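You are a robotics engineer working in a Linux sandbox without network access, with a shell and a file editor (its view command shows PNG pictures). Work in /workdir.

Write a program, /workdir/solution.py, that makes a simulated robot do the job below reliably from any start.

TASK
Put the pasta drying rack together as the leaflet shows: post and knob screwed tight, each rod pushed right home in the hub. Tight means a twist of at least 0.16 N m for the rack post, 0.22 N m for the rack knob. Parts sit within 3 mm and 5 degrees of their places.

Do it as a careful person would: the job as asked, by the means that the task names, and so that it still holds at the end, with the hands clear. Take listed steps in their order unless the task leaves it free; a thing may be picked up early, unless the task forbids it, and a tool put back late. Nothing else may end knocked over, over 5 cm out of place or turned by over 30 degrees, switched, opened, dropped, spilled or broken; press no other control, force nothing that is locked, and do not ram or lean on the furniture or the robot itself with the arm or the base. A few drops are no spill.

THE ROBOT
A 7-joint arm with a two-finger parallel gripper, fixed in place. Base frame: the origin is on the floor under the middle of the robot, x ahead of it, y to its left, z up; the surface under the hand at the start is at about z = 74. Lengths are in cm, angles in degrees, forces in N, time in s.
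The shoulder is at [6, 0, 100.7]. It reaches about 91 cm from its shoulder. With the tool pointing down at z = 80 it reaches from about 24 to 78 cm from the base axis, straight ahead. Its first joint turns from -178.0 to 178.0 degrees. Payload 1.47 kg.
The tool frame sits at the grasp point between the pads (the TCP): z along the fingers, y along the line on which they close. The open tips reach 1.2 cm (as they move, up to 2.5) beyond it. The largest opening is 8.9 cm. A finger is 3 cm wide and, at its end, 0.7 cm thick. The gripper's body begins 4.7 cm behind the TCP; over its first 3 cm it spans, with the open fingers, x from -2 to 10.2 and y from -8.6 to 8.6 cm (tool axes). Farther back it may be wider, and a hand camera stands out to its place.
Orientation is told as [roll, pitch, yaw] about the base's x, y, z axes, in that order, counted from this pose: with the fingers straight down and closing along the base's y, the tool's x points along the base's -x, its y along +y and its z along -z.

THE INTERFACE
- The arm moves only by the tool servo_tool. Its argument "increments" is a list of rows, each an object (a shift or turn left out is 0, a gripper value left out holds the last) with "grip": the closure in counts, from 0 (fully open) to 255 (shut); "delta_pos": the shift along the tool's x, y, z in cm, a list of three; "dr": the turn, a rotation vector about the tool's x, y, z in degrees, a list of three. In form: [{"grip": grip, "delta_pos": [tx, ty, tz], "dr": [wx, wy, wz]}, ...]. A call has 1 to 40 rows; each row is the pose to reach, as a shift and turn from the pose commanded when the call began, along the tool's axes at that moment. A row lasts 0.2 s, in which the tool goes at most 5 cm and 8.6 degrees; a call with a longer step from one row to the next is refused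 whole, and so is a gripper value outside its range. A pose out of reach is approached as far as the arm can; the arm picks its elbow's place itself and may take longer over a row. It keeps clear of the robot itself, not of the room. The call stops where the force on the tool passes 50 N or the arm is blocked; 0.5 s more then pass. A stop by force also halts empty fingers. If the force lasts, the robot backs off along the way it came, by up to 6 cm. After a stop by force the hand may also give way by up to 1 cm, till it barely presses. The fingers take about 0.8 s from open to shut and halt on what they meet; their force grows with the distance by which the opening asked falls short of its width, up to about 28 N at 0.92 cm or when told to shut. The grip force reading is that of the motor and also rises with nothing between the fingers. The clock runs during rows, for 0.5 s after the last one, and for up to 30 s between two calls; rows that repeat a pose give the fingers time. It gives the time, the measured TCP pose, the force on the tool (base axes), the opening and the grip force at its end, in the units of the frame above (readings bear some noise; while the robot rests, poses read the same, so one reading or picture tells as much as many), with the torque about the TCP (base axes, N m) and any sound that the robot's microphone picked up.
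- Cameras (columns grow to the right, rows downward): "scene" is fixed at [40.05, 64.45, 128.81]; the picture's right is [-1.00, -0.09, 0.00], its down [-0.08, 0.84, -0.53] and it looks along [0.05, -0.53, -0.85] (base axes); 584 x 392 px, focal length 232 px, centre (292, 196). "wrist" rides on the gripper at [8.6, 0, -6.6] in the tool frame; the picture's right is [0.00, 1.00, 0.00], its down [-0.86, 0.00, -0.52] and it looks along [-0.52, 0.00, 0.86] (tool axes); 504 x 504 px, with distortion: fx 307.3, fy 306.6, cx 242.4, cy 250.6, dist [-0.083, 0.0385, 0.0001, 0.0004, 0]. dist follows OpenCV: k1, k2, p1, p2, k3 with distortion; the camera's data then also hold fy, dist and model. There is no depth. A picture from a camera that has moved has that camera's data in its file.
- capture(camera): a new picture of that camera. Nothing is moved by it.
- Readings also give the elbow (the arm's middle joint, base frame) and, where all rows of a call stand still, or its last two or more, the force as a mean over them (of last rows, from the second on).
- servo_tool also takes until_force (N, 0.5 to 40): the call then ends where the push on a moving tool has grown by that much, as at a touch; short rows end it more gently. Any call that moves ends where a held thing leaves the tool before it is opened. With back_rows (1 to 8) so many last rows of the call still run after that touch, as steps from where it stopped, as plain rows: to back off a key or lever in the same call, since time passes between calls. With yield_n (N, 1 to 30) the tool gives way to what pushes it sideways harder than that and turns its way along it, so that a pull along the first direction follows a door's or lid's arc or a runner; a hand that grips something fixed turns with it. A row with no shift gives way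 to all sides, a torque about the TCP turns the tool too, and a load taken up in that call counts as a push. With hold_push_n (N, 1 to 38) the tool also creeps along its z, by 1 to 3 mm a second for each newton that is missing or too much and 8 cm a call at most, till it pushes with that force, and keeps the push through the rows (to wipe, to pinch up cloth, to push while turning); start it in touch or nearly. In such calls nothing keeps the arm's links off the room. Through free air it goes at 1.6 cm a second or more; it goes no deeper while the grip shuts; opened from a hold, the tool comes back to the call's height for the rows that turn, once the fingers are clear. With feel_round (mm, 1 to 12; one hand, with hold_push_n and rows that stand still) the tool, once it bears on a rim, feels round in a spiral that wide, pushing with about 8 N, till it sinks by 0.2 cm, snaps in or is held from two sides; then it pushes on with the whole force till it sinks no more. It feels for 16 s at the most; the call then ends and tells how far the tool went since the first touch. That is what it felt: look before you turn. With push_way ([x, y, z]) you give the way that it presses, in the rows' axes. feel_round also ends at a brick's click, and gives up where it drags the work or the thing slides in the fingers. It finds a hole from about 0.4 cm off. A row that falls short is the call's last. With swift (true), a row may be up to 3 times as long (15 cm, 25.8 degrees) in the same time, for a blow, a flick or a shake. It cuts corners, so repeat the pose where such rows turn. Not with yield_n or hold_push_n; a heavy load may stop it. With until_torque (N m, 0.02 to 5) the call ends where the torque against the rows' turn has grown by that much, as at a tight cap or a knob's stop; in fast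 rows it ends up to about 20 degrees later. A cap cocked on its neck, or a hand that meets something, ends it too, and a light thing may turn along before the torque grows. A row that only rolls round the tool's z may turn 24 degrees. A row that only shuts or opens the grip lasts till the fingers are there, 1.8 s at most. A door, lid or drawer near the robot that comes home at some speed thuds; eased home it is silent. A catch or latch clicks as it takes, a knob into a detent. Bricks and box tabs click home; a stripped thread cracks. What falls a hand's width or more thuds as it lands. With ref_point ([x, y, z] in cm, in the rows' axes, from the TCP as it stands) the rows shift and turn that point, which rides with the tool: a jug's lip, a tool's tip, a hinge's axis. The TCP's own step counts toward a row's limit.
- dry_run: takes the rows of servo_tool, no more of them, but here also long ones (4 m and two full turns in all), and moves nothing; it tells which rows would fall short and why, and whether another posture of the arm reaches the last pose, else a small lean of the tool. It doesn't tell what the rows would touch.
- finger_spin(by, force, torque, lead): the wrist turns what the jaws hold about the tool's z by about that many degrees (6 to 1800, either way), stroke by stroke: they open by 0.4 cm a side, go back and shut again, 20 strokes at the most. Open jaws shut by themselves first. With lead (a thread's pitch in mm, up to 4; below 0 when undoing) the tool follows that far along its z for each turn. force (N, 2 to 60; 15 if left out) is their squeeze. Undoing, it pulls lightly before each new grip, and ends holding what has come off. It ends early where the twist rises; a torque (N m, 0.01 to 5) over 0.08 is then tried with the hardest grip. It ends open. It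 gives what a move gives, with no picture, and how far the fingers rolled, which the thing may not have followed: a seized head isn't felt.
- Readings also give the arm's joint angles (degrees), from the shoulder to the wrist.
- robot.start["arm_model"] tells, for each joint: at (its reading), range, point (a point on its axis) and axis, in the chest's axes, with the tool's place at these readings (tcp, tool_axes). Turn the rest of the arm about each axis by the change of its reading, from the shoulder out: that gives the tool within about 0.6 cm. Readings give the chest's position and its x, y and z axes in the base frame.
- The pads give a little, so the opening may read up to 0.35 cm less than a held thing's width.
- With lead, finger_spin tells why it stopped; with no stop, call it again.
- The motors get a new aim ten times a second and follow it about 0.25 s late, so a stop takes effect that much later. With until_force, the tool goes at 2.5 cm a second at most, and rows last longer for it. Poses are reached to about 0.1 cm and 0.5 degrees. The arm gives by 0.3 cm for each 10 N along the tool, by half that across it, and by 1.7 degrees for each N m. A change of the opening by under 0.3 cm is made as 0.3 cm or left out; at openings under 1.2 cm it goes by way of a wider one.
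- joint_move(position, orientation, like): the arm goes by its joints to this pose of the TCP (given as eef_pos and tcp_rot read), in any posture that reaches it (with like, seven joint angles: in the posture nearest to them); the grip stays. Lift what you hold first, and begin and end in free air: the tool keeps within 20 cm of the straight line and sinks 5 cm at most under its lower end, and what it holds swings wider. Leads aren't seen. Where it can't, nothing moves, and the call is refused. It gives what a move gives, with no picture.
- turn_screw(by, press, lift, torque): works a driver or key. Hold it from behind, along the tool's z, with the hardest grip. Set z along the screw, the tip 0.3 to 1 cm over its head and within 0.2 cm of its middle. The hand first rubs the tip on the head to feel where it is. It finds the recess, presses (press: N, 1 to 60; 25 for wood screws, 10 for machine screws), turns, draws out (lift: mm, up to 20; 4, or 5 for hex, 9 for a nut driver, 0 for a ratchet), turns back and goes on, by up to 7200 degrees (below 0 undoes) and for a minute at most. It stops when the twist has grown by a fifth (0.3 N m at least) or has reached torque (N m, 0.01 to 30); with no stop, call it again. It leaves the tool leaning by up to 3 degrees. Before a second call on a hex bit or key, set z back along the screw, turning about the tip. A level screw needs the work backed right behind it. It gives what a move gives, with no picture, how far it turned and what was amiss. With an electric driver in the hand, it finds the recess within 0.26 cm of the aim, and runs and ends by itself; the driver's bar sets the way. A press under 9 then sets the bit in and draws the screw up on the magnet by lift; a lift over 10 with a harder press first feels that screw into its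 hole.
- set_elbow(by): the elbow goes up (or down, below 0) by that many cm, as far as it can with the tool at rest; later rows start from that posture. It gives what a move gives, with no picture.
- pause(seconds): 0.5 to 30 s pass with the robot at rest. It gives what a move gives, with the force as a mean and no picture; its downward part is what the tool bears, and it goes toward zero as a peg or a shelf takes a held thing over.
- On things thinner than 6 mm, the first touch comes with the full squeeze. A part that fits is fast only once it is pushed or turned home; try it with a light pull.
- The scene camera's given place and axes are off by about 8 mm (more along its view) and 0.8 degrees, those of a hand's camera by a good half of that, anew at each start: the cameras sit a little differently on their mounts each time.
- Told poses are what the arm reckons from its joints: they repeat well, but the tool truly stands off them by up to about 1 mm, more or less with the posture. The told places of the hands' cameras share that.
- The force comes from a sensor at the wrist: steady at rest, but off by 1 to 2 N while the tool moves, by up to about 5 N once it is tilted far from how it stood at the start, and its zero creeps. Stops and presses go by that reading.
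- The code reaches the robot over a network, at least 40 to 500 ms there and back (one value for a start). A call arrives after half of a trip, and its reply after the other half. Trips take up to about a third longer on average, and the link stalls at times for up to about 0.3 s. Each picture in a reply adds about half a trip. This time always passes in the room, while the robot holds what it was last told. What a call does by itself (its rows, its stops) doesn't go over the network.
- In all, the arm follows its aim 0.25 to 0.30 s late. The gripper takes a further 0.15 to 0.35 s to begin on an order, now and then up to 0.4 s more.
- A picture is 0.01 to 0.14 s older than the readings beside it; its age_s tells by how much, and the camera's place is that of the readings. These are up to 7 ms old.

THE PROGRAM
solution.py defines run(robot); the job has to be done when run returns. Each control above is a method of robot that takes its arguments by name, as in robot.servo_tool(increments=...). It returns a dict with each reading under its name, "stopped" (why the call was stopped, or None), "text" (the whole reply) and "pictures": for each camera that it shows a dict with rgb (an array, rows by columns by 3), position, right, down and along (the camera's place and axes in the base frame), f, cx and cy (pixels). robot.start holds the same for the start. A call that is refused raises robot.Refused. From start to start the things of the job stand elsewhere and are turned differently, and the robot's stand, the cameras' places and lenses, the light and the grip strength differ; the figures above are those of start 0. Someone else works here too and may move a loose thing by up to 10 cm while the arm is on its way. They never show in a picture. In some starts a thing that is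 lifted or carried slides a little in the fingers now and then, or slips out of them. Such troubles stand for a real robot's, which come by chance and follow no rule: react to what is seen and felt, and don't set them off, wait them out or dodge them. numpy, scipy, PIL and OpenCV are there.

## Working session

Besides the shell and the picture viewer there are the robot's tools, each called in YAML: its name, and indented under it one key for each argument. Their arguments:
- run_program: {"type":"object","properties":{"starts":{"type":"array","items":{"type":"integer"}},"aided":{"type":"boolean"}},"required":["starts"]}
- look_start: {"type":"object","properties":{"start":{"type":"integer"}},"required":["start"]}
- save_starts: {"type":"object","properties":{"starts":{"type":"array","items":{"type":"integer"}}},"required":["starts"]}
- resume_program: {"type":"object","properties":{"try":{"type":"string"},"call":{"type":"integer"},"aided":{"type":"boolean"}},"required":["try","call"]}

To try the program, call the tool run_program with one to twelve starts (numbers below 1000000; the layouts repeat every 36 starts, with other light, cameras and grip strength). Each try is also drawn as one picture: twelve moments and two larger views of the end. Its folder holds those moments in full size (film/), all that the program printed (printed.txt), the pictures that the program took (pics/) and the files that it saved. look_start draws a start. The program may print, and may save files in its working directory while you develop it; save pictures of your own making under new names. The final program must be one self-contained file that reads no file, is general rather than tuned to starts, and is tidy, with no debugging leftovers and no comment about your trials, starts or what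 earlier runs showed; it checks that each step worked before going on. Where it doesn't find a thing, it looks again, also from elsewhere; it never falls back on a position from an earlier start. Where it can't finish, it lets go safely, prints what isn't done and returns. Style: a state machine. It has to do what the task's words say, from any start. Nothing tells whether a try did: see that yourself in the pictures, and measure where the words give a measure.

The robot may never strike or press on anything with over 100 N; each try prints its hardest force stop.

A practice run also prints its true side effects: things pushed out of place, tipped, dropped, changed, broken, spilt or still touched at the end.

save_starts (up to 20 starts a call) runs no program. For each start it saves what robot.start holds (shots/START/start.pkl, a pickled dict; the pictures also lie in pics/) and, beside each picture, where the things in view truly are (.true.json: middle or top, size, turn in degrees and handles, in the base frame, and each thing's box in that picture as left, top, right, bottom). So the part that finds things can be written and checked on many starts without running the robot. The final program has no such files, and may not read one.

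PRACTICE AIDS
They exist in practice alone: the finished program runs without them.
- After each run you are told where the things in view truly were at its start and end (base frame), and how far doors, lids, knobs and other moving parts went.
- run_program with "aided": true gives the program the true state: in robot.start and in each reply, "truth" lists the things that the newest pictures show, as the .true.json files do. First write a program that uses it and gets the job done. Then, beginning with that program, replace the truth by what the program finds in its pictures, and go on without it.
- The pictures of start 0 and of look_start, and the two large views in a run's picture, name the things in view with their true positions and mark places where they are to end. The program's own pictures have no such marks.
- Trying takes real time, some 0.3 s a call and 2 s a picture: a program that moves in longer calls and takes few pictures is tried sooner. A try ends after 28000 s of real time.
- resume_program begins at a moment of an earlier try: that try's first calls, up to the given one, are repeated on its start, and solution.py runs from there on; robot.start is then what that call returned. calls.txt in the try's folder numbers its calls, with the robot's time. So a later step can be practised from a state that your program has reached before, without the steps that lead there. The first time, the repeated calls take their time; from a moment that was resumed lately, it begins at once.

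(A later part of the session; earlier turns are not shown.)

View /workdir/tmp/a.png

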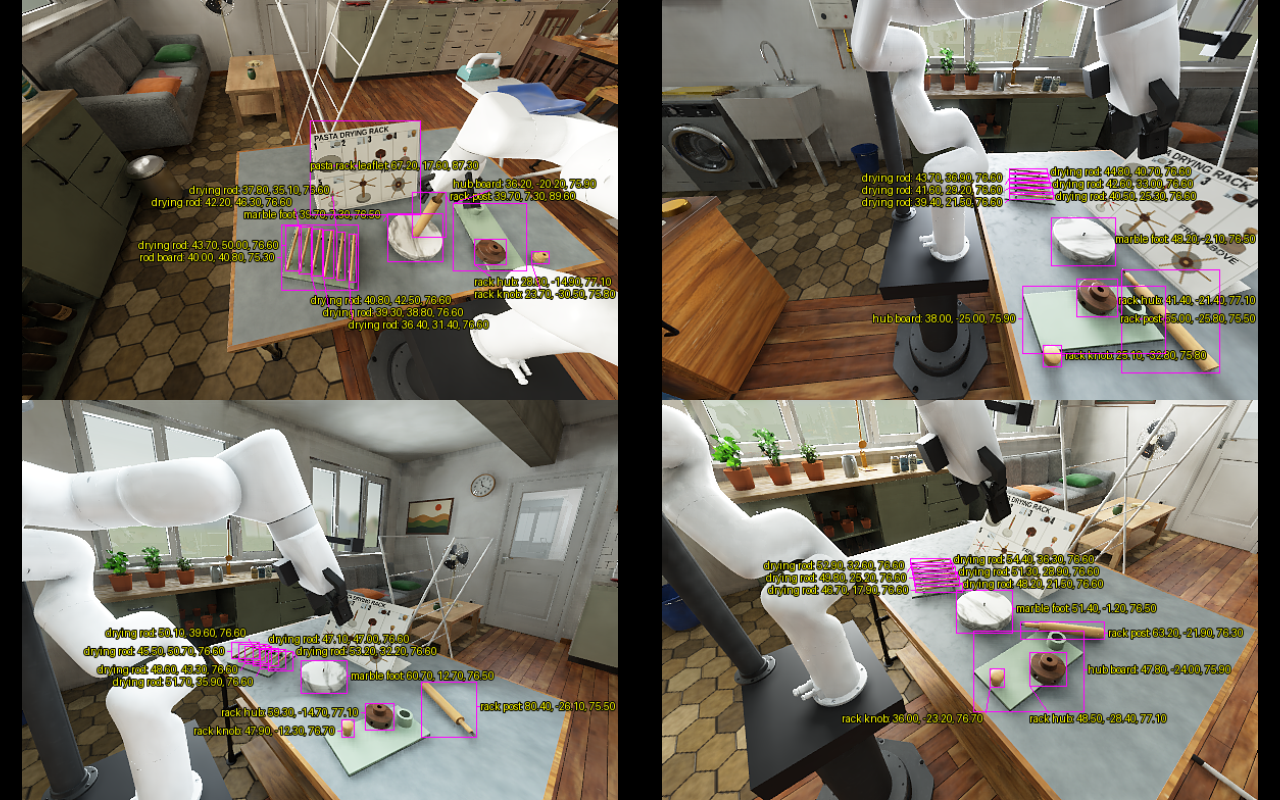

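```bash
cd /workdir && ls && wc -l src/*
```

```text
pics
runs
shots
solution.py
src
start0
tmp
  173 src/a_geom.py
  159 src/b_things.py
  212 src/c_see.py
  187 src/d_survey.py
  131 src/e_arm.py
   25 src/ex1.py
   25 src/ex10.py
    8 src/ex11.py
   20 src/ex2.py
   19 src/ex3.py
   14 src/ex4.py
   13 src/ex5.py
   13 src/ex6.py
   24 src/ex7.py
   26 src/ex8.py
   16 src/ex9.py
   41 src/ex_arm.py
  177 src/f_plan.py
  449 src/g_job.py
   58 src/lib0.py
   89 src/z_debug.py
 1879 total
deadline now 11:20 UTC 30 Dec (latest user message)
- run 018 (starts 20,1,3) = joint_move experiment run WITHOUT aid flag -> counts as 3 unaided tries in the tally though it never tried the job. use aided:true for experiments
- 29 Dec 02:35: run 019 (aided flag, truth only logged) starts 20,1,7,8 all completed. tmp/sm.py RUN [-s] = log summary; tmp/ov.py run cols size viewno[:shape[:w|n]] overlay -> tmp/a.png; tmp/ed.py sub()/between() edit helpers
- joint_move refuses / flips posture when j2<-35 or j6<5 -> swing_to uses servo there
```

```bash
cd /workdir && cat src/a_geom.py src/b_things.py
```

```text
from dataclasses import dataclass
from enum import Enum, auto
from itertools import product

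import cv2
import numpy as np
from scipy.ndimage import correlate1d, gaussian_filter1d
from scipy.spatial.transform import Rotation

UP = np.array([0.0, 0.0, 1.0])
TOOL_DOWN = np.diag([-1.0, 1.0, -1.0])


def unit(v):
    v = np.asarray(v, float)
    return v / np.maximum(np.linalg.norm(v, axis=-1, keepdims=True), 1e-12)


def norm(v):
    return np.linalg.norm(v, axis=-1)


def heading(degrees):
    a = np.radians(degrees)
    return np.stack([np.cos(a), np.sin(a), 0 * a], axis=-1)


def bearing(v):
    return float(np.degrees(np.arctan2(v[1], v[0])))


def angle_between(a, b):
    return float(np.degrees(np.arccos(np.clip(unit(a) @ unit(b), -1, 1))))


def rotation(vector):
    return Rotation.from_rotvec(np.array(vector, float), degrees=True).as_matrix()


def rotation_vector(matrix):
    return Rotation.from_matrix(matrix).as_rotvec(degrees=True)


def swing(a, b):
    """The least rotation that takes direction a to direction b."""
    return rotation(unit(np.cross(a, b)) * angle_between(a, b))


def axes(z, x=(1.0, 0.13, 0.07)):
    """Axes with the given z and with x as near to the given one as can be."""
    z, x = unit(z), np.asarray(x, float)
    x = unit(x - z * (x @ z))
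    return np.column_stack([x, np.cross(z, x), z])


class Pose:
    """A place p with axes R."""

    def __init__(self, p=(0, 0, 0), R=np.eye(3)):
        self.p, self.R = np.array(p, float), np.array(R, float)
        self.x, self.y, self.z = self.R.T

    def __matmul__(self, other):
        return Pose(self.p + self.R @ other.p, self.R @ other.R)

    def __call__(self, points):
        return np.asarray(points, float) @ self.R.T + self.p

    def local(self, points):
        return (np.asarray(points, float) - self.p) @ self.R

    def inverse(self):
        return Pose(-self.p @ self.R, self.R.T)

    def shifted(self, shift):
        return Pose(self.p + shift, self.R)

    def turned(self, R, about=None):
        about = self.p if about is None else about
        return Pose(about + R @ (self.p - about), R @ self.R)

    def gap_to(self, other):
        return norm(other.p - self.p), norm(rotation_vector(self.R.T @ other.R))

    def steps_to(self, other, shift, turn):
        """Poses along the straight way to other, at most shift and turn apart."""
        w = rotation_vector(self.R.T @ other.R)
        n = max(1, int(np.ceil(max(norm(other.p - self.p) / shift, norm(w) / turn))))
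        return [Pose(self.p + (other.p - self.p) * k / n, self.R @ rotation(w * k / n))
                for k in range(1, n + 1)]


class Kinematics:
    """Forward and inverse kinematics of the arm, for many postures at once."""
    EASY = np.array([[-100, -35, -30, 48, -110, 20, -120], [100, 75, 30, 138, 110, 110, 120]])
    LIMITS = np.array([[-165, -90, -100, 31, -165, -10, -160], [165, 100, 100, 158, 165, 130, 160]])

    def __init__(self, start):
        model = start["arm_model"]
        chest = np.array(start["chest position"], float)
        self.at = np.array(model["at"], float)
        self.points = np.array(model["point"], float) + chest
        self.axes = unit(model["axis"])
        self.tcp = np.array(model["tcp"], float) + chest
        self.tool = Rotation.from_matrix(np.array(model["tool_axes"], float).T).as_matrix()
        self.cross = np.array([np.cross(a, np.eye(3)).T for a in self.axes])
        self.shoulder = self.points[1]

    def forward(self, q):
        """Tool places, tool axes, joint points and joint axes for postures q."""
        turn = np.radians(np.atleast_2d(q) - self.at)[:, :, None, None]
        R = np.tile(np.eye(3), (len(turn), 1, 1))
        t = np.zeros((len(turn), 3))
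        points, directions = [], []
        for j, K in enumerate(self.cross):
            points.append(R @ self.points[j] + t)
            directions.append(R @ self.axes[j])
            R = R @ (np.eye(3) + np.sin(turn[:, j]) * K + (1 - np.cos(turn[:, j])) * (K @ K))
            t = points[-1] - R @ self.points[j]
        return R @ self.tcp + t, R @ self.tool, np.stack(points, 1), np.stack(directions, 1)

    def inverse(self, poses, seeds, rounds=30):
        """Postures near the seeds that reach the poses, and the strain of each."""
        p, R = np.array([pose.p for pose in poses]), np.array([pose.R for pose in poses])
        q = np.array(seeds, float)
        facing = self.forward(q)[1].transpose(0, 2, 1) @ R
        q[:, 6] += np.degrees(np.arctan2(facing[:, 1, 0] - facing[:, 0, 1], facing[:, 0, 0] + facing[:, 1, 1]))
        ease = np.array([1, 1, 0.35, 1, 1, 1, 1.0])
        reached = np.zeros(len(q), bool)
        for _ in range(rounds):
            todo = np.flatnonzero(~reached)
            if not len(todo):
                break
            at, facing, points, directions = self.forward(q[todo])
            twist = Rotation.from_matrix(R[todo] @ facing.transpose(0, 2, 1)).as_rotvec()
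            error = np.hstack([(p[todo] - at) / 30, twist])
            reached[todo] = norm(error) < 1e-3
            J = np.concatenate([np.cross(directions, at[:, None] - points) / 30, directions], 2)
            J = J.transpose(0, 2, 1) * ease
            damping = (1e-4 + 0.05 * (error ** 2).sum(1))[:, None, None] * np.eye(6)
            Jt = J.transpose(0, 2, 1)
            step = (Jt @ np.linalg.solve(J @ Jt + damping, error[:, :, None]))[:, :, 0] * ease
            q[todo] += np.degrees(step / np.maximum(1, np.abs(step).max(1, keepdims=True) / 0.5))
            q[:, 3] = np.clip(q[:, 3], 25, 175)
        q = (q + 180) % 360 - 180
        return q, np.where(reached, self.strain(q), np.inf)

    def strain(self, q):
        """A cost that grows as joints leave their easy range, and is infinite past their limits."""
        over = np.maximum((self.EASY[0] - q) / (self.EASY[0] - self.LIMITS[0]),
                          (q - self.EASY[1]) / (self.LIMITS[1] - self.EASY[1]))
        strain = 2 * (np.maximum(over, 0) ** 2).sum(-1)
        return np.where(over.max(-1) > 1, np.inf, strain + np.abs(q[..., 2]) / 100 + np.abs(q[..., 6]) / 600)

    def postures(self, poses):
        """The easiest posture for each pose, and its strain."""
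        wrists = ((0, 0, 75), (0, 75, 60), (0, -75, 60), (40, 0, 75), (-40, 0, 75))
        seeds = [[bearing(pose.p - 20 * pose.z - self.shoulder), 5, j3, 90, j5, j6, 0]
                 for pose in poses for j3, j5, j6 in wrists]
        q, strain = self.inverse([pose for pose in poses for _ in wrists], seeds)
        best = np.argmin(strain.reshape(len(poses), -1), axis=1) + np.arange(len(poses)) * len(wrists)
        return q[best], strain[best]

    def pose(self, q):
        p, R = self.forward(q)[:2]
        return Pose(p[0], R[0])

    def balls(self, q, carried):
        """Centres and radii of balls that fill the forearm and what it carries (tool frame)."""
        p, R, points, directions = self.forward(q)
        forearm = points[:, 5:6] - directions[:, 4:5] * np.array([0, 9, 18, 27])[:, None]
        hand = p[:, None] + carried[:, :3] @ R.transpose(0, 2, 1)
        return np.concatenate([forearm, hand], 1), np.r_[8.0, 6.5, 6.0, 6.0, carried[:, 3]]


TABLE = 74.0
BOARD = TABLE + 0.9


@dataclass(eq=False)
class Shape:
    """A turned part: drums (low, high, radius, rounding) along its z, from its underside."""
    name: str
    drums: tuple
    wooden: bool = True

    def __post_init__(self):
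        self.length = max(drum[1] for drum in self.drums)
        self.radius = max(drum[2] for drum in self.drums)


FOOT = Shape("foot", ((0, 3.5, 9.0, 0.3), (3.5, 5.0, 0.4, 0.05)), wooden=False)
POST = Shape("post", ((0, 18.0, 1.5, 0.12), (17, 22.25, 0.7, 0.1), (22, 23.6, 0.38, 0.05)))
HUB = Shape("hub", ((0, 2.6, 4.19, 0.16), (2, 4.42, 1.95, 0.22)))
KNOB = Shape("knob", ((0, 2, 1.2, 0.14), (1.46, 3.53, 1.7, 0.67)))
ROD = Shape("rod", ((0, 17.0, 0.5, 0.1),))
CUP = Shape("cup", ((0, 3.0, 2.5, 0.05),), wooden=False)
SHOULDER = Shape("shoulder", ((0, 40.0, 8.0, 4.0),), wooden=False)


class Thing:
    """A shape in a pose; support tells how much of its outline the pictures bore out."""

    def __init__(self, shape, pose, support=0.0):
        self.shape, self.pose, self.support = shape, pose, support
        self.middle = pose.p + pose.z * shape.length / 2
        self.bound = np.hypot(shape.length / 2, shape.radius)

    @classmethod
    def around(cls, shape, middle, axis=UP):
        return cls(shape, Pose(middle - unit(axis) * shape.length / 2, axes(axis)))

    def carried(self, frame):
        return Thing(self.shape, frame @ self.pose, self.support)

    def distance(self, points):
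        local = self.pose.local(points)
        r, h = np.hypot(local[..., 0], local[..., 1]), local[..., 2]
        nearest = np.inf
        for low, high, radius, rounding in self.shape.drums:
            a = r - radius + rounding
            b = np.abs(h - (low + high) / 2) - (high - low) / 2 + rounding
            gap = np.hypot(np.maximum(a, 0), np.maximum(b, 0)) + np.minimum(np.maximum(a, b), 0)
            nearest = np.minimum(nearest, gap - rounding)
        return nearest

    def lowest(self):
        slope = self.pose.z[2]
        return self.pose.p[2] + min(
            min((low + rounding) * slope, (high - rounding) * slope) - rounding
            - (radius - rounding) * np.sqrt(max(0, 1 - slope ** 2))
            for low, high, radius, rounding in self.shape.drums)

    def resting(self, level):
        return Thing(self.shape, self.pose.shifted(UP * (level - self.lowest())))

    def balls(self):
        """Balls (x, y, z, radius) that fill the thing."""
        rows = []
        for low, high, radius, _ in self.shape.drums:
            r = min(radius, (high - low) / 2)
            ring = heading(np.arange(0, 360, 36)) * (radius - r) if radius > r else np.zeros((1, 3))
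            for h in np.linspace(low + r, high - r, int((high - low) / max(r, 1.0))):
                rows += [[*point, r] for point in self.pose(ring + UP * h)]
        return np.array(rows)

    def outline(self, eye, spacing):
        """Points of the drums' outlines as seen from eye, their tangents and outward normals."""
        eye = self.pose.local(eye)
        away, toward = np.hypot(eye[0], eye[1]), bearing(eye)
        parts = []
        for low, high, radius, rounding in self.shape.drums:
            r, low, high = radius - rounding, low + rounding, high - rounding
            out = heading(np.linspace(0, 360, max(24, int(6.3 * radius / spacing)), endpoint=False))
            for h, side in ((low, -1), (high, 1)):
                rim = out[(out @ eye > r) != (side * (eye[2] - h) > 0)]
                parts.append((rim * r + UP * h, np.cross(UP, rim), rim + UP * side, rounding))
            if away > r:
                h = np.arange(low + spacing / 2, high, spacing)[:, None]
                for side in heading(toward + np.degrees(np.arccos(r / away)) * np.array([1, -1])):
                    parts.append((side * r + UP * h, UP + 0 * h, side + 0 * h, rounding))
        points, tangents, outward = (np.vstack([part[k] for part in parts]) for k in range(3))
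        normals = unit(np.cross(tangents, points - eye))
        normals *= np.sign((normals * outward).sum(1))[:, None]
        points += normals * np.concatenate([[part[3]] * len(part[0]) for part in parts])[:, None]
        return self.pose(points), tangents @ self.pose.R.T, normals @ self.pose.R.T


class Box:
    def __init__(self, frame, low, high):
        low, high = np.array(low, float), np.array(high, float)
        self.pose, self.half = frame @ Pose((low + high) / 2), np.abs(high - low) / 2
        self.middle, self.bound = self.pose.p, norm(self.half)

    def distance(self, points):
        d = np.abs(self.pose.local(points)) - self.half
        return norm(np.maximum(d, 0)) + np.minimum(d.max(-1), 0)


class Leaflet:
    """A card on an easel; its pose is the middle of its lower edge, with x pointing behind it."""
    WIDTH, DEPTH, HEIGHT, LEAN = 42.0, 19.3, 26.5, 29.0

    def __init__(self, pose):
        self.pose, self.middle, self.bound = pose, pose([10, 0, 12]), 27.0

    def distance(self, points):
        x, y, z = np.moveaxis(self.pose.local(points), -1, 0)
        cos, sin, _ = heading(self.LEAN)
        sides = [z * sin - x * cos, x - self.DEPTH, z - self.HEIGHT, np.abs(y) - self.WIDTH / 2]
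        return np.maximum.reduce(sides) - 0.6


def tip_depth(gap):
    """How far the finger tips stand beyond the TCP at an opening."""
    return np.sqrt(5.5 ** 2 - (gap / 2 - 0.895) ** 2) - 3.0


def finger_boxes(tool, gap):
    tip, y = tip_depth(gap), gap / 2
    boxes = [Box(tool, (-2, -7, -9), (2.2, 7, -4.2))]
    for side in (-1, 1):
        boxes += [Box(tool, (-1.5, side * y, tip), (1.5, side * (y + 0.7), tip - 1.9)),
                  Box(tool, (-1.5, side * y, tip - 1.9), (1.5, side * (y + 1.4), tip - 4.0)),
                  Box(tool, (-1.8, side * (y + 0.3), tip - 4.0), (1.8, side * (y + 2.2), tip - 7))]
    return boxes


def hand_balls(gap):
    """Balls (x, y, z, radius) that fill the hand, its camera and the wrist, in the tool frame."""
    tip, y = tip_depth(gap), gap / 2
    rows = [[9, 0, -7.3, 3.5], [5.5, 0, -10.5, 3.5], [0, 0, -10.8, 4.6], [0, 0, -14, 5],
            [0, 0, -18, 5.5], [0, 0, -22, 6]]
    rows += [[0, across, -6.9, 2.4] for across in (-3.6, -1.2, 1.2, 3.6)]
    for side in (-1, 1):
        rows += [[x, side * (y + 0.35), tip - back, 0.35]
                 for x in (-1.2, -0.4, 0.4, 1.2) for back in (0.3, 1.2)]
        rows += [[x, side * (y + 0.7), tip - back, 0.7] for x in (-0.9, 0, 0.9) for back in (2.5, 3.6)]
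        rows += [[x, side * (y + out), tip - back, 1.0]
                 for x in (-0.8, 0.8) for out, back in ((1.1, 4.6), (2.6, 6.1))]
    return np.array(rows)


def clearance(points, radii, bodies):
    """The least gap between balls (points [..., n, 3]) and the table or the bodies."""
    gap = (points[..., 2] - TABLE - radii).min(-1)
    flat = points.reshape(-1, 3)
    low, high = flat.min(0), flat.max(0)
    for body in bodies:
        if norm(body.middle - np.clip(body.middle, low, high)) < body.bound + 10:
            gap = np.minimum(gap, (body.distance(points) - radii).min(-1))
    return gap
```

```bash
cd /workdir && cat src/e_arm.py src/f_plan.py
```

```text
class Setback(Exception):
    """A step didn't work; the message tells what was seen or felt."""


WIDE_OPEN = 8.9


class Arm:
    """The robot's controls, in terms of poses; load is the thing held, in the tool's frame."""

    def __init__(self, robot):
        self.robot, self.kinematics, self.camera = robot, Kinematics(robot.start), Camera()
        self.load, self.width = None, 0.0
        self.read(robot.start)

    def read(self, reply):
        turn = Rotation.from_euler("xyz", reply["tcp_rot"], degrees=True).as_matrix()
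        self.pose = Pose(reply["eef_pos"], turn @ TOOL_DOWN)
        self.q = np.array(reply["joint angles"], float)
        self.gap = float(reply["finger_gap"])
        if self.load and self.gap < self.width - max(0.3, 0.3 * self.width):
            name, self.load = self.load.shape.name, None
            raise Setback(f"the {name} has left the fingers")
        return reply

    def call(self, control, **arguments):
        try:
            return self.read(getattr(self.robot, control)(**arguments))
        except self.robot.Refused as refusal:
            raise Setback(f"{control} was refused: {refusal}") from None

    def look(self):
        picture = self.robot.capture(camera="wrist")["pictures"]["wrist"]
        return View(self.camera, picture, self.pose, self.gap)

    def held(self):
        return self.load.carried(self.pose)

    def follow(self, poses, **options):
        """Run through poses; tells whether the tool was stopped on the way."""
        for first in range(0, len(poses), 40):
            here = self.pose
            rows = [{"delta_pos": here.local(pose.p).tolist(), "dr": rotation_vector(here.R.T @ pose.R).tolist()}
                    for pose in poses[first:first + 40]]
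            if self.call("servo_tool", increments=rows, **options)["stopped"]:
                return True
        return False

    def glide(self, pose, step=2.0):
        """Go straight to a pose through free air."""
        if self.follow(self.pose.steps_to(pose, step, 6.0)):
            raise Setback("the hand was stopped on its way")

    def feel(self, pose, force, step=0.1):
        """Go straight toward a pose till the push has grown by force; tells whether it has."""
        return self.follow(self.pose.steps_to(pose, step, 2.0), until_force=force)

    def open(self, gap):
        self.load = None
        counts = int(np.clip(round((8.92 - gap) / 0.0351), 0, 255))
        self.call("servo_tool", increments=[{"grip": counts}])

    def shut(self):
        self.call("servo_tool", increments=[{"grip": 255}])

    def carried(self):
        balls = hand_balls(self.gap)
        return np.vstack([balls, self.load.balls()]) if self.load else balls

    def detours(self, q):
        """Postures that hold the tool higher than q does, with the length of the way to each."""
        pose = self.kinematics.pose(q)
        out = (pose.p - self.kinematics.shoulder) * [1, 1, 0]
        inward = unit(out) * np.clip(45 - norm(out), -15, 8)
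        shifts = [UP * lift + inward * share for lift in (5, 12, 22, 34) for share in (0, 1)]
        postures, strain = self.kinematics.inverse([pose.shifted(shift) for shift in shifts], [q] * len(shifts))
        return [(0, q)] + [(norm(shift), other) for shift, other, cost in zip(shifts, postures, strain)
                           if np.isfinite(cost) and np.abs(other - q).max() < 90]

    def waypoint(self, goal, bodies):
        """The next posture on the shortest route to the goal that is clear of the bodies."""
        carried, ends = self.carried(), np.array([self.q, goal])
        room_at_ends = clearance(*self.kinematics.balls(ends, carried), bodies)

        def clear(a, b):
            path = np.linspace(a, b, 2 + int(np.abs(b - a).max() / 2))
            needed = (room_at_ends - 0.3 + 0.1 * norm(path[:, None] - ends)).min(1)
            return (clearance(*self.kinematics.balls(path, carried), bodies) > np.minimum(needed, 3.0)).all()

        def direct(q):
            path = self.kinematics.forward(np.linspace(self.q, q, 9))[0]
            bulge = norm(path - np.linspace(path[0], path[-1], 9)).max()
            return bulge < 14 and path[:, 2].min() > min(path[0, 2], path[-1, 2]) - 3

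        q = goal
        if not clear(self.q, goal):
            firsts = [(length, q) for length, q in self.detours(self.q) if clear(self.q, q)]
            lasts = [(length, q) for length, q in self.detours(goal) if clear(q, goal)]
            pairs = sorted(product(firsts, lasts), key=lambda pair: pair[0][0] + pair[1][0])
            q = next((a if length else b for (length, a), (_, b) in pairs if clear(a, b)), None)
            if q is None:
                raise Setback("no clear way is found for the arm")
        while not direct(q):
            q = (self.q + q) / 2
        return q

    def swing_to(self, pose, q):
        """Go to a pose along the way that a steady turn of the joints to posture q gives."""
        if q[1] > -35 and q[5] > 5:
            angles = Rotation.from_matrix(pose.R @ TOOL_DOWN).as_euler("xyz", degrees=True)
            try:
                reply = self.robot.joint_move(position=pose.p.tolist(), orientation=angles.tolist(), like=q.tolist())
                return self.read(reply)["stopped"]
            except self.robot.Refused:
                pass
        n = 2 + int(np.abs(q - self.q).sum() / 12)
        corners = [self.pose, *map(self.kinematics.pose, np.linspace(self.q, q, n)[1:-1]), pose]
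        return self.follow([step for a, b in zip(corners, corners[1:]) for step in a.steps_to(b, 3.5, 7.0)])

    def travel(self, pose, posture, bodies):
        """Go to a pose in free air, round the bodies."""
        for _ in range(12):
            q = self.waypoint(posture, bodies)
            if self.swing_to(pose if q is posture else self.kinematics.pose(q), q):
                raise Setback("the arm was stopped on its way")
            shift, turn = self.pose.gap_to(pose)
            if shift < 0.6 and turn < 2:
                return
        raise Setback("the arm doesn't get where it should")


HOVER = 7.0


def tool_axes(yaw, tilt):
    """The tool pointing down with its camera toward yaw, then tilted toward that side."""
    return rotation(UP * yaw) @ rotation([0, -tilt, 0]) @ np.diag([1.0, -1.0, -1.0])


def looking_at(target, distance, yaw, tilt):
    R = tool_axes(yaw, tilt)
    return Pose(target - R @ MOUNT(unit([0, -0.12, 1]) * distance), R)


@dataclass
class Grip:
    """A way to hold a thing: the tool's pose in the thing's frame, up to a turn about its axis."""
    pose: Pose
    width: float
    opening: float
    cost: float

    def tools(self, thing):
        """The tool's poses for this grip, all round a thing."""
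        frame = Pose(thing.pose.p, axes(thing.pose.z, UP + [1e-3, 0, 0]))
        turns = range(0, 360, 15) if abs(thing.pose.z[2]) > 0.7 else (0, 5, -5, 10, -10, 15, -15, 22, -22, 30, -30)
        return [frame @ self.pose.turned(rotation(UP * (turn + 180 * (self.pose.z[0] > 1e-6))), np.zeros(3))
                for turn in turns]


def grip_at(height, radius, lean, depth, aside=0.0, slack=1.6, cost=0.0):
    """lean is the angle from the thing's axis to the hand, above 0 with the camera toward its
    underside; the finger tips reach depth beyond the point of the axis at height."""
    R = rotation([0, lean, 0]) @ np.diag([1.0, -1.0, -1.0])
    p = UP * height + R @ [aside, 0, depth - tip_depth(2 * radius)]
    return Grip(Pose(p, R), 2 * radius, min(2 * radius + slack, WIDE_OPEN), cost)


# Where the fingers may take each part: (low, high, radius, heights in the order of preference).
BANDS = {POST: [(0.2, 17.8, 1.5, (9.5, 11, 8, 12.5, 14, 6.5, 5, 15.5, 3))],
         HUB: [(2.6, 4.3, 1.92, (3.7,)), (0.2, 2.4, 4.2, (1.3,))],
         KNOB: [(1.95, 3.05, 1.7, (2.5,))],
         ROD: [(0.2, 16.8, 0.5, (8.5, 7.5, 9.5, 6.5, 10.5))]}
# The leans, with their costs, at which a part is put on the rack.
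MOUNTING_LEANS = {POST: {55: 0, 45: 0.3, 65: 0.3},
                  HUB: {0: 0, 25: 1, -25: 1, 45: 2, 55: 2.5, 65: 3},
                  KNOB: {0: 0, 25: 0.5, -25: 0.5, 45: 0.7, 55: 0.8, 65: 1},
                  ROD: {-90: 0, -100: 0.3, -80: 0.3, -115: 0.8, -65: 0.8, -125: 1.5, 65: 3}}
ANY_LEAN = {side * lean: 0 for lean in (0, 25, 45, 65, 90, 115, 135, 155, 180) for side in (1, -1)}


def grips(shape, leans):
    """The grips that hold a shape well enough, the best first."""
    thing, found = Thing(shape, Pose()), []
    for low, high, radius, heights in BANDS[shape]:
        line = np.linspace(low, high, int((high - low) * 20))[:, None] * UP
        fingers = hand_balls(2 * radius + 0.3)
        asides = (0,) if high - low > 5 else (0, -0.7, 0.7)
        for (rank, height), lean, depth, aside in product(enumerate(heights), leans, (1.15, 0.85, 0.55, 0.3), asides):
            grip = grip_at(height, radius, lean, depth, aside)
            x, _, z = grip.pose.local(line).T
            back = tip_depth(grip.width) - z
            hold = ((np.abs(x) < 1.35) & (back > 0.2) & (back < 3)).sum() / 20
            if hold >= 0.6 and (thing.distance(grip.pose(fingers[:, :3])) - fingers[:, 3]).min() > 0.1:
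                cost = (leans[lean] + 0.15 * rank + 0.8 * (1.15 - depth) + 0.3 * abs(aside)
                        + max(0, min(2.0, high - low) - hold) + 2 * (radius > 4))
                found += [grip_at(height, radius, lean, depth, aside, slack, cost + extra)
                          for slack, extra in ((1.6, 0), (0.8, 0.5))]
    return sorted(found, key=lambda grip: grip.cost)


@dataclass
class Stop:
    """Where the tool takes or leaves a thing, and the pose and posture from which it gets there."""
    cost: float
    thing: Thing = None
    tool: Pose = None
    hover: Pose = None
    posture: np.ndarray = None


class Planner:
    def __init__(self, kinematics, scene):
        self.kinematics, self.scene = kinematics, scene

    def stop(self, grip, things, bodies, way=None, limit=np.inf, room_needed=0.12):
        """The best stop for a grip on one of the things, given as (thing, cost).

        way(thing) is the shift by which the thing comes in; without it the open hand comes in
        along its fingers and lifts the thing.
        """
        options = [(thing, tool, cost) for thing, cost in things for tool in grip.tools(thing)
                   if tool.z[2] < -0.3 and norm(tool.p - 24.7 * tool.z - self.kinematics.shoulder) < 73]
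        if not options:
            return Stop(np.inf)
        p, R = np.array([tool.p for _, tool, _ in options]), np.array([tool.R for _, tool, _ in options])
        back = -HOVER * R[:, :, 2]
        aside = np.array([way(thing) if way else 5 * UP for thing, _, _ in options])
        wide, narrow = hand_balls(grip.opening), hand_balls(grip.width)
        room = np.full(len(options), np.inf)
        for balls, shift in ((narrow, 0), (wide, 0), (wide, 0.3 * back), (wide, back), (narrow, 0.4 * aside), (narrow, aside)):
            some = room > room_needed
            if some.any():
                points = (p + shift)[some, None] + balls[:, :3] @ R[some].transpose(0, 2, 1)
                room[some] = np.minimum(room[some], clearance(points, balls[:, 3], bodies))
        costs = (np.array([cost for _, _, cost in options]) + 2.0 * np.maximum(0, 0.5 - room)
                 + 2.0 * np.abs(R[:, 2, 1]) + 0.5 * (1 + R[:, 2, 2]))
        chosen = [k for k in np.argsort(costs) if room[k] > room_needed and costs[k] < limit][:60]
        if not chosen:
            return Stop(np.inf)
        tools = [options[k][1] for k in chosen]
        q, strain = self.kinematics.postures(tools)
        ends = [[tool.shifted(shift[k]) for tool, k in zip(tools, chosen)] for shift in (back, aside)]
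        solved = [self.kinematics.inverse(poses, q) for poses in ends]
        for other, other_strain in solved:
            strain = np.maximum(strain, np.where(np.abs(other - q).max(1) < 50, other_strain, np.inf))
        points, radii = self.kinematics.balls(q, wide[:0])
        total = costs[chosen] + np.where(clearance(points, radii, bodies) > 1, strain, np.inf)
        k, end = np.argmin(total), int(way is not None)
        return Stop(total[k], options[chosen[k]][0], tools[k], ends[end][k], solved[end][0][k])

    def move(self, thing, leans, places, way):
        """The best (grip, pick, place) that takes a loose thing to one of the places, if any."""
        bodies = self.scene.bodies(but=thing)
        either = [(thing, 0)] + [(Thing.around(ROD, thing.middle, -thing.pose.z), 0)] * (thing.shape is ROD)
        best, limit = None, 20.0
        for grip in grips(thing.shape, leans):
            if grip.cost > limit - 1.0:
                break
            pick = self.stop(grip, either, bodies, None, limit - grip.cost)
            if grip.cost + pick.cost < limit:
                place = self.stop(grip, places, bodies, way, limit - grip.cost - pick.cost)
                if grip.cost + pick.cost + place.cost < limit:
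                    best, limit = (grip, pick, place), grip.cost + pick.cost + place.cost
        return best

    def rests(self, thing, upright):
        """Places on the bare table for a thing, as (thing, cost)."""
        over, bodies = self.scene.overview, self.scene.bodies(but=thing)
        spots = (over.points * [1, 1, 0] + UP * (TABLE + 1))[::8, ::8][over.room(over.bare())[::8, ::8] > 4]
        reach = norm((spots - self.kinematics.shoulder)[:, :2])
        room = np.min([body.distance(spots) for body in bodies], axis=0)
        merit = np.minimum(room, 14) - 0.5 * np.maximum(0, np.abs(reach - 48) - 8) - 0.04 * norm(spots - thing.middle)
        places = []
        for _ in range(min(3, len(spots))):
            spot = spots[np.argmax(merit)]
            inward = bearing(self.kinematics.shoulder - spot)
            for turn in [0] if upright else range(-120, 121, 30):
                place = Thing.around(thing.shape, spot, UP if upright else heading(inward + turn)).resting(TABLE)
                balls = place.balls()
                if (all(over.table_room[over.cell(ball)] > 3 for ball in balls)
                        and clearance(balls[:, :3] + UP * 2, balls[:, 3], bodies) > 1.5):
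                    places.append((place, (turn / 90) ** 2 + 0.1 * (14 - merit.max())))
            merit = np.where(norm(spots - spot) > 12, merit, -99)
        return places

    def vantages(self, target, distance, slant, count, bodies):
        """Tool poses, with postures, that show a point from sides as different as can be."""
        outward = bearing(target - self.kinematics.shoulder)
        poses = [looking_at(target, distance, outward + yaw, tilt)
                 for yaw in range(-140, 141, 20) for tilt in (-20, -5, 10, 25, 45, 60)]
        q, strain = self.kinematics.postures(poses)
        room = clearance(*self.kinematics.balls(q, hand_balls(WIDE_OPEN)), bodies)
        eyes = np.array([pose(MOUNT.p) for pose in poses])
        rays = unit(eyes - target)
        sight = target + rays[:, None] * np.linspace(5, distance, 20)[:, None]
        blocked = clearance(sight, 0, [body for body in bodies if body.distance(target) > 0.5]) < 1.5
        cost = np.where(room > 3, strain + 3 * blocked + ((np.degrees(np.arccos(rays[:, 2])) - slant) / 15) ** 2, np.inf)
        sides = np.hstack([rays, 0.3 * np.array([pose.x for pose in poses])])
        chosen = []
        for _ in range(count):
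            crowd = sum(4 * np.exp(-(norm(sides - sides[k]) / 0.6) ** 2) for k in chosen)
            if np.isfinite(cost.min()):
                chosen.append(int(np.argmin(cost + crowd)))
                cost[chosen[-1]] = np.inf
        return [(poses[k], q[k]) for k in sorted(chosen)]
```

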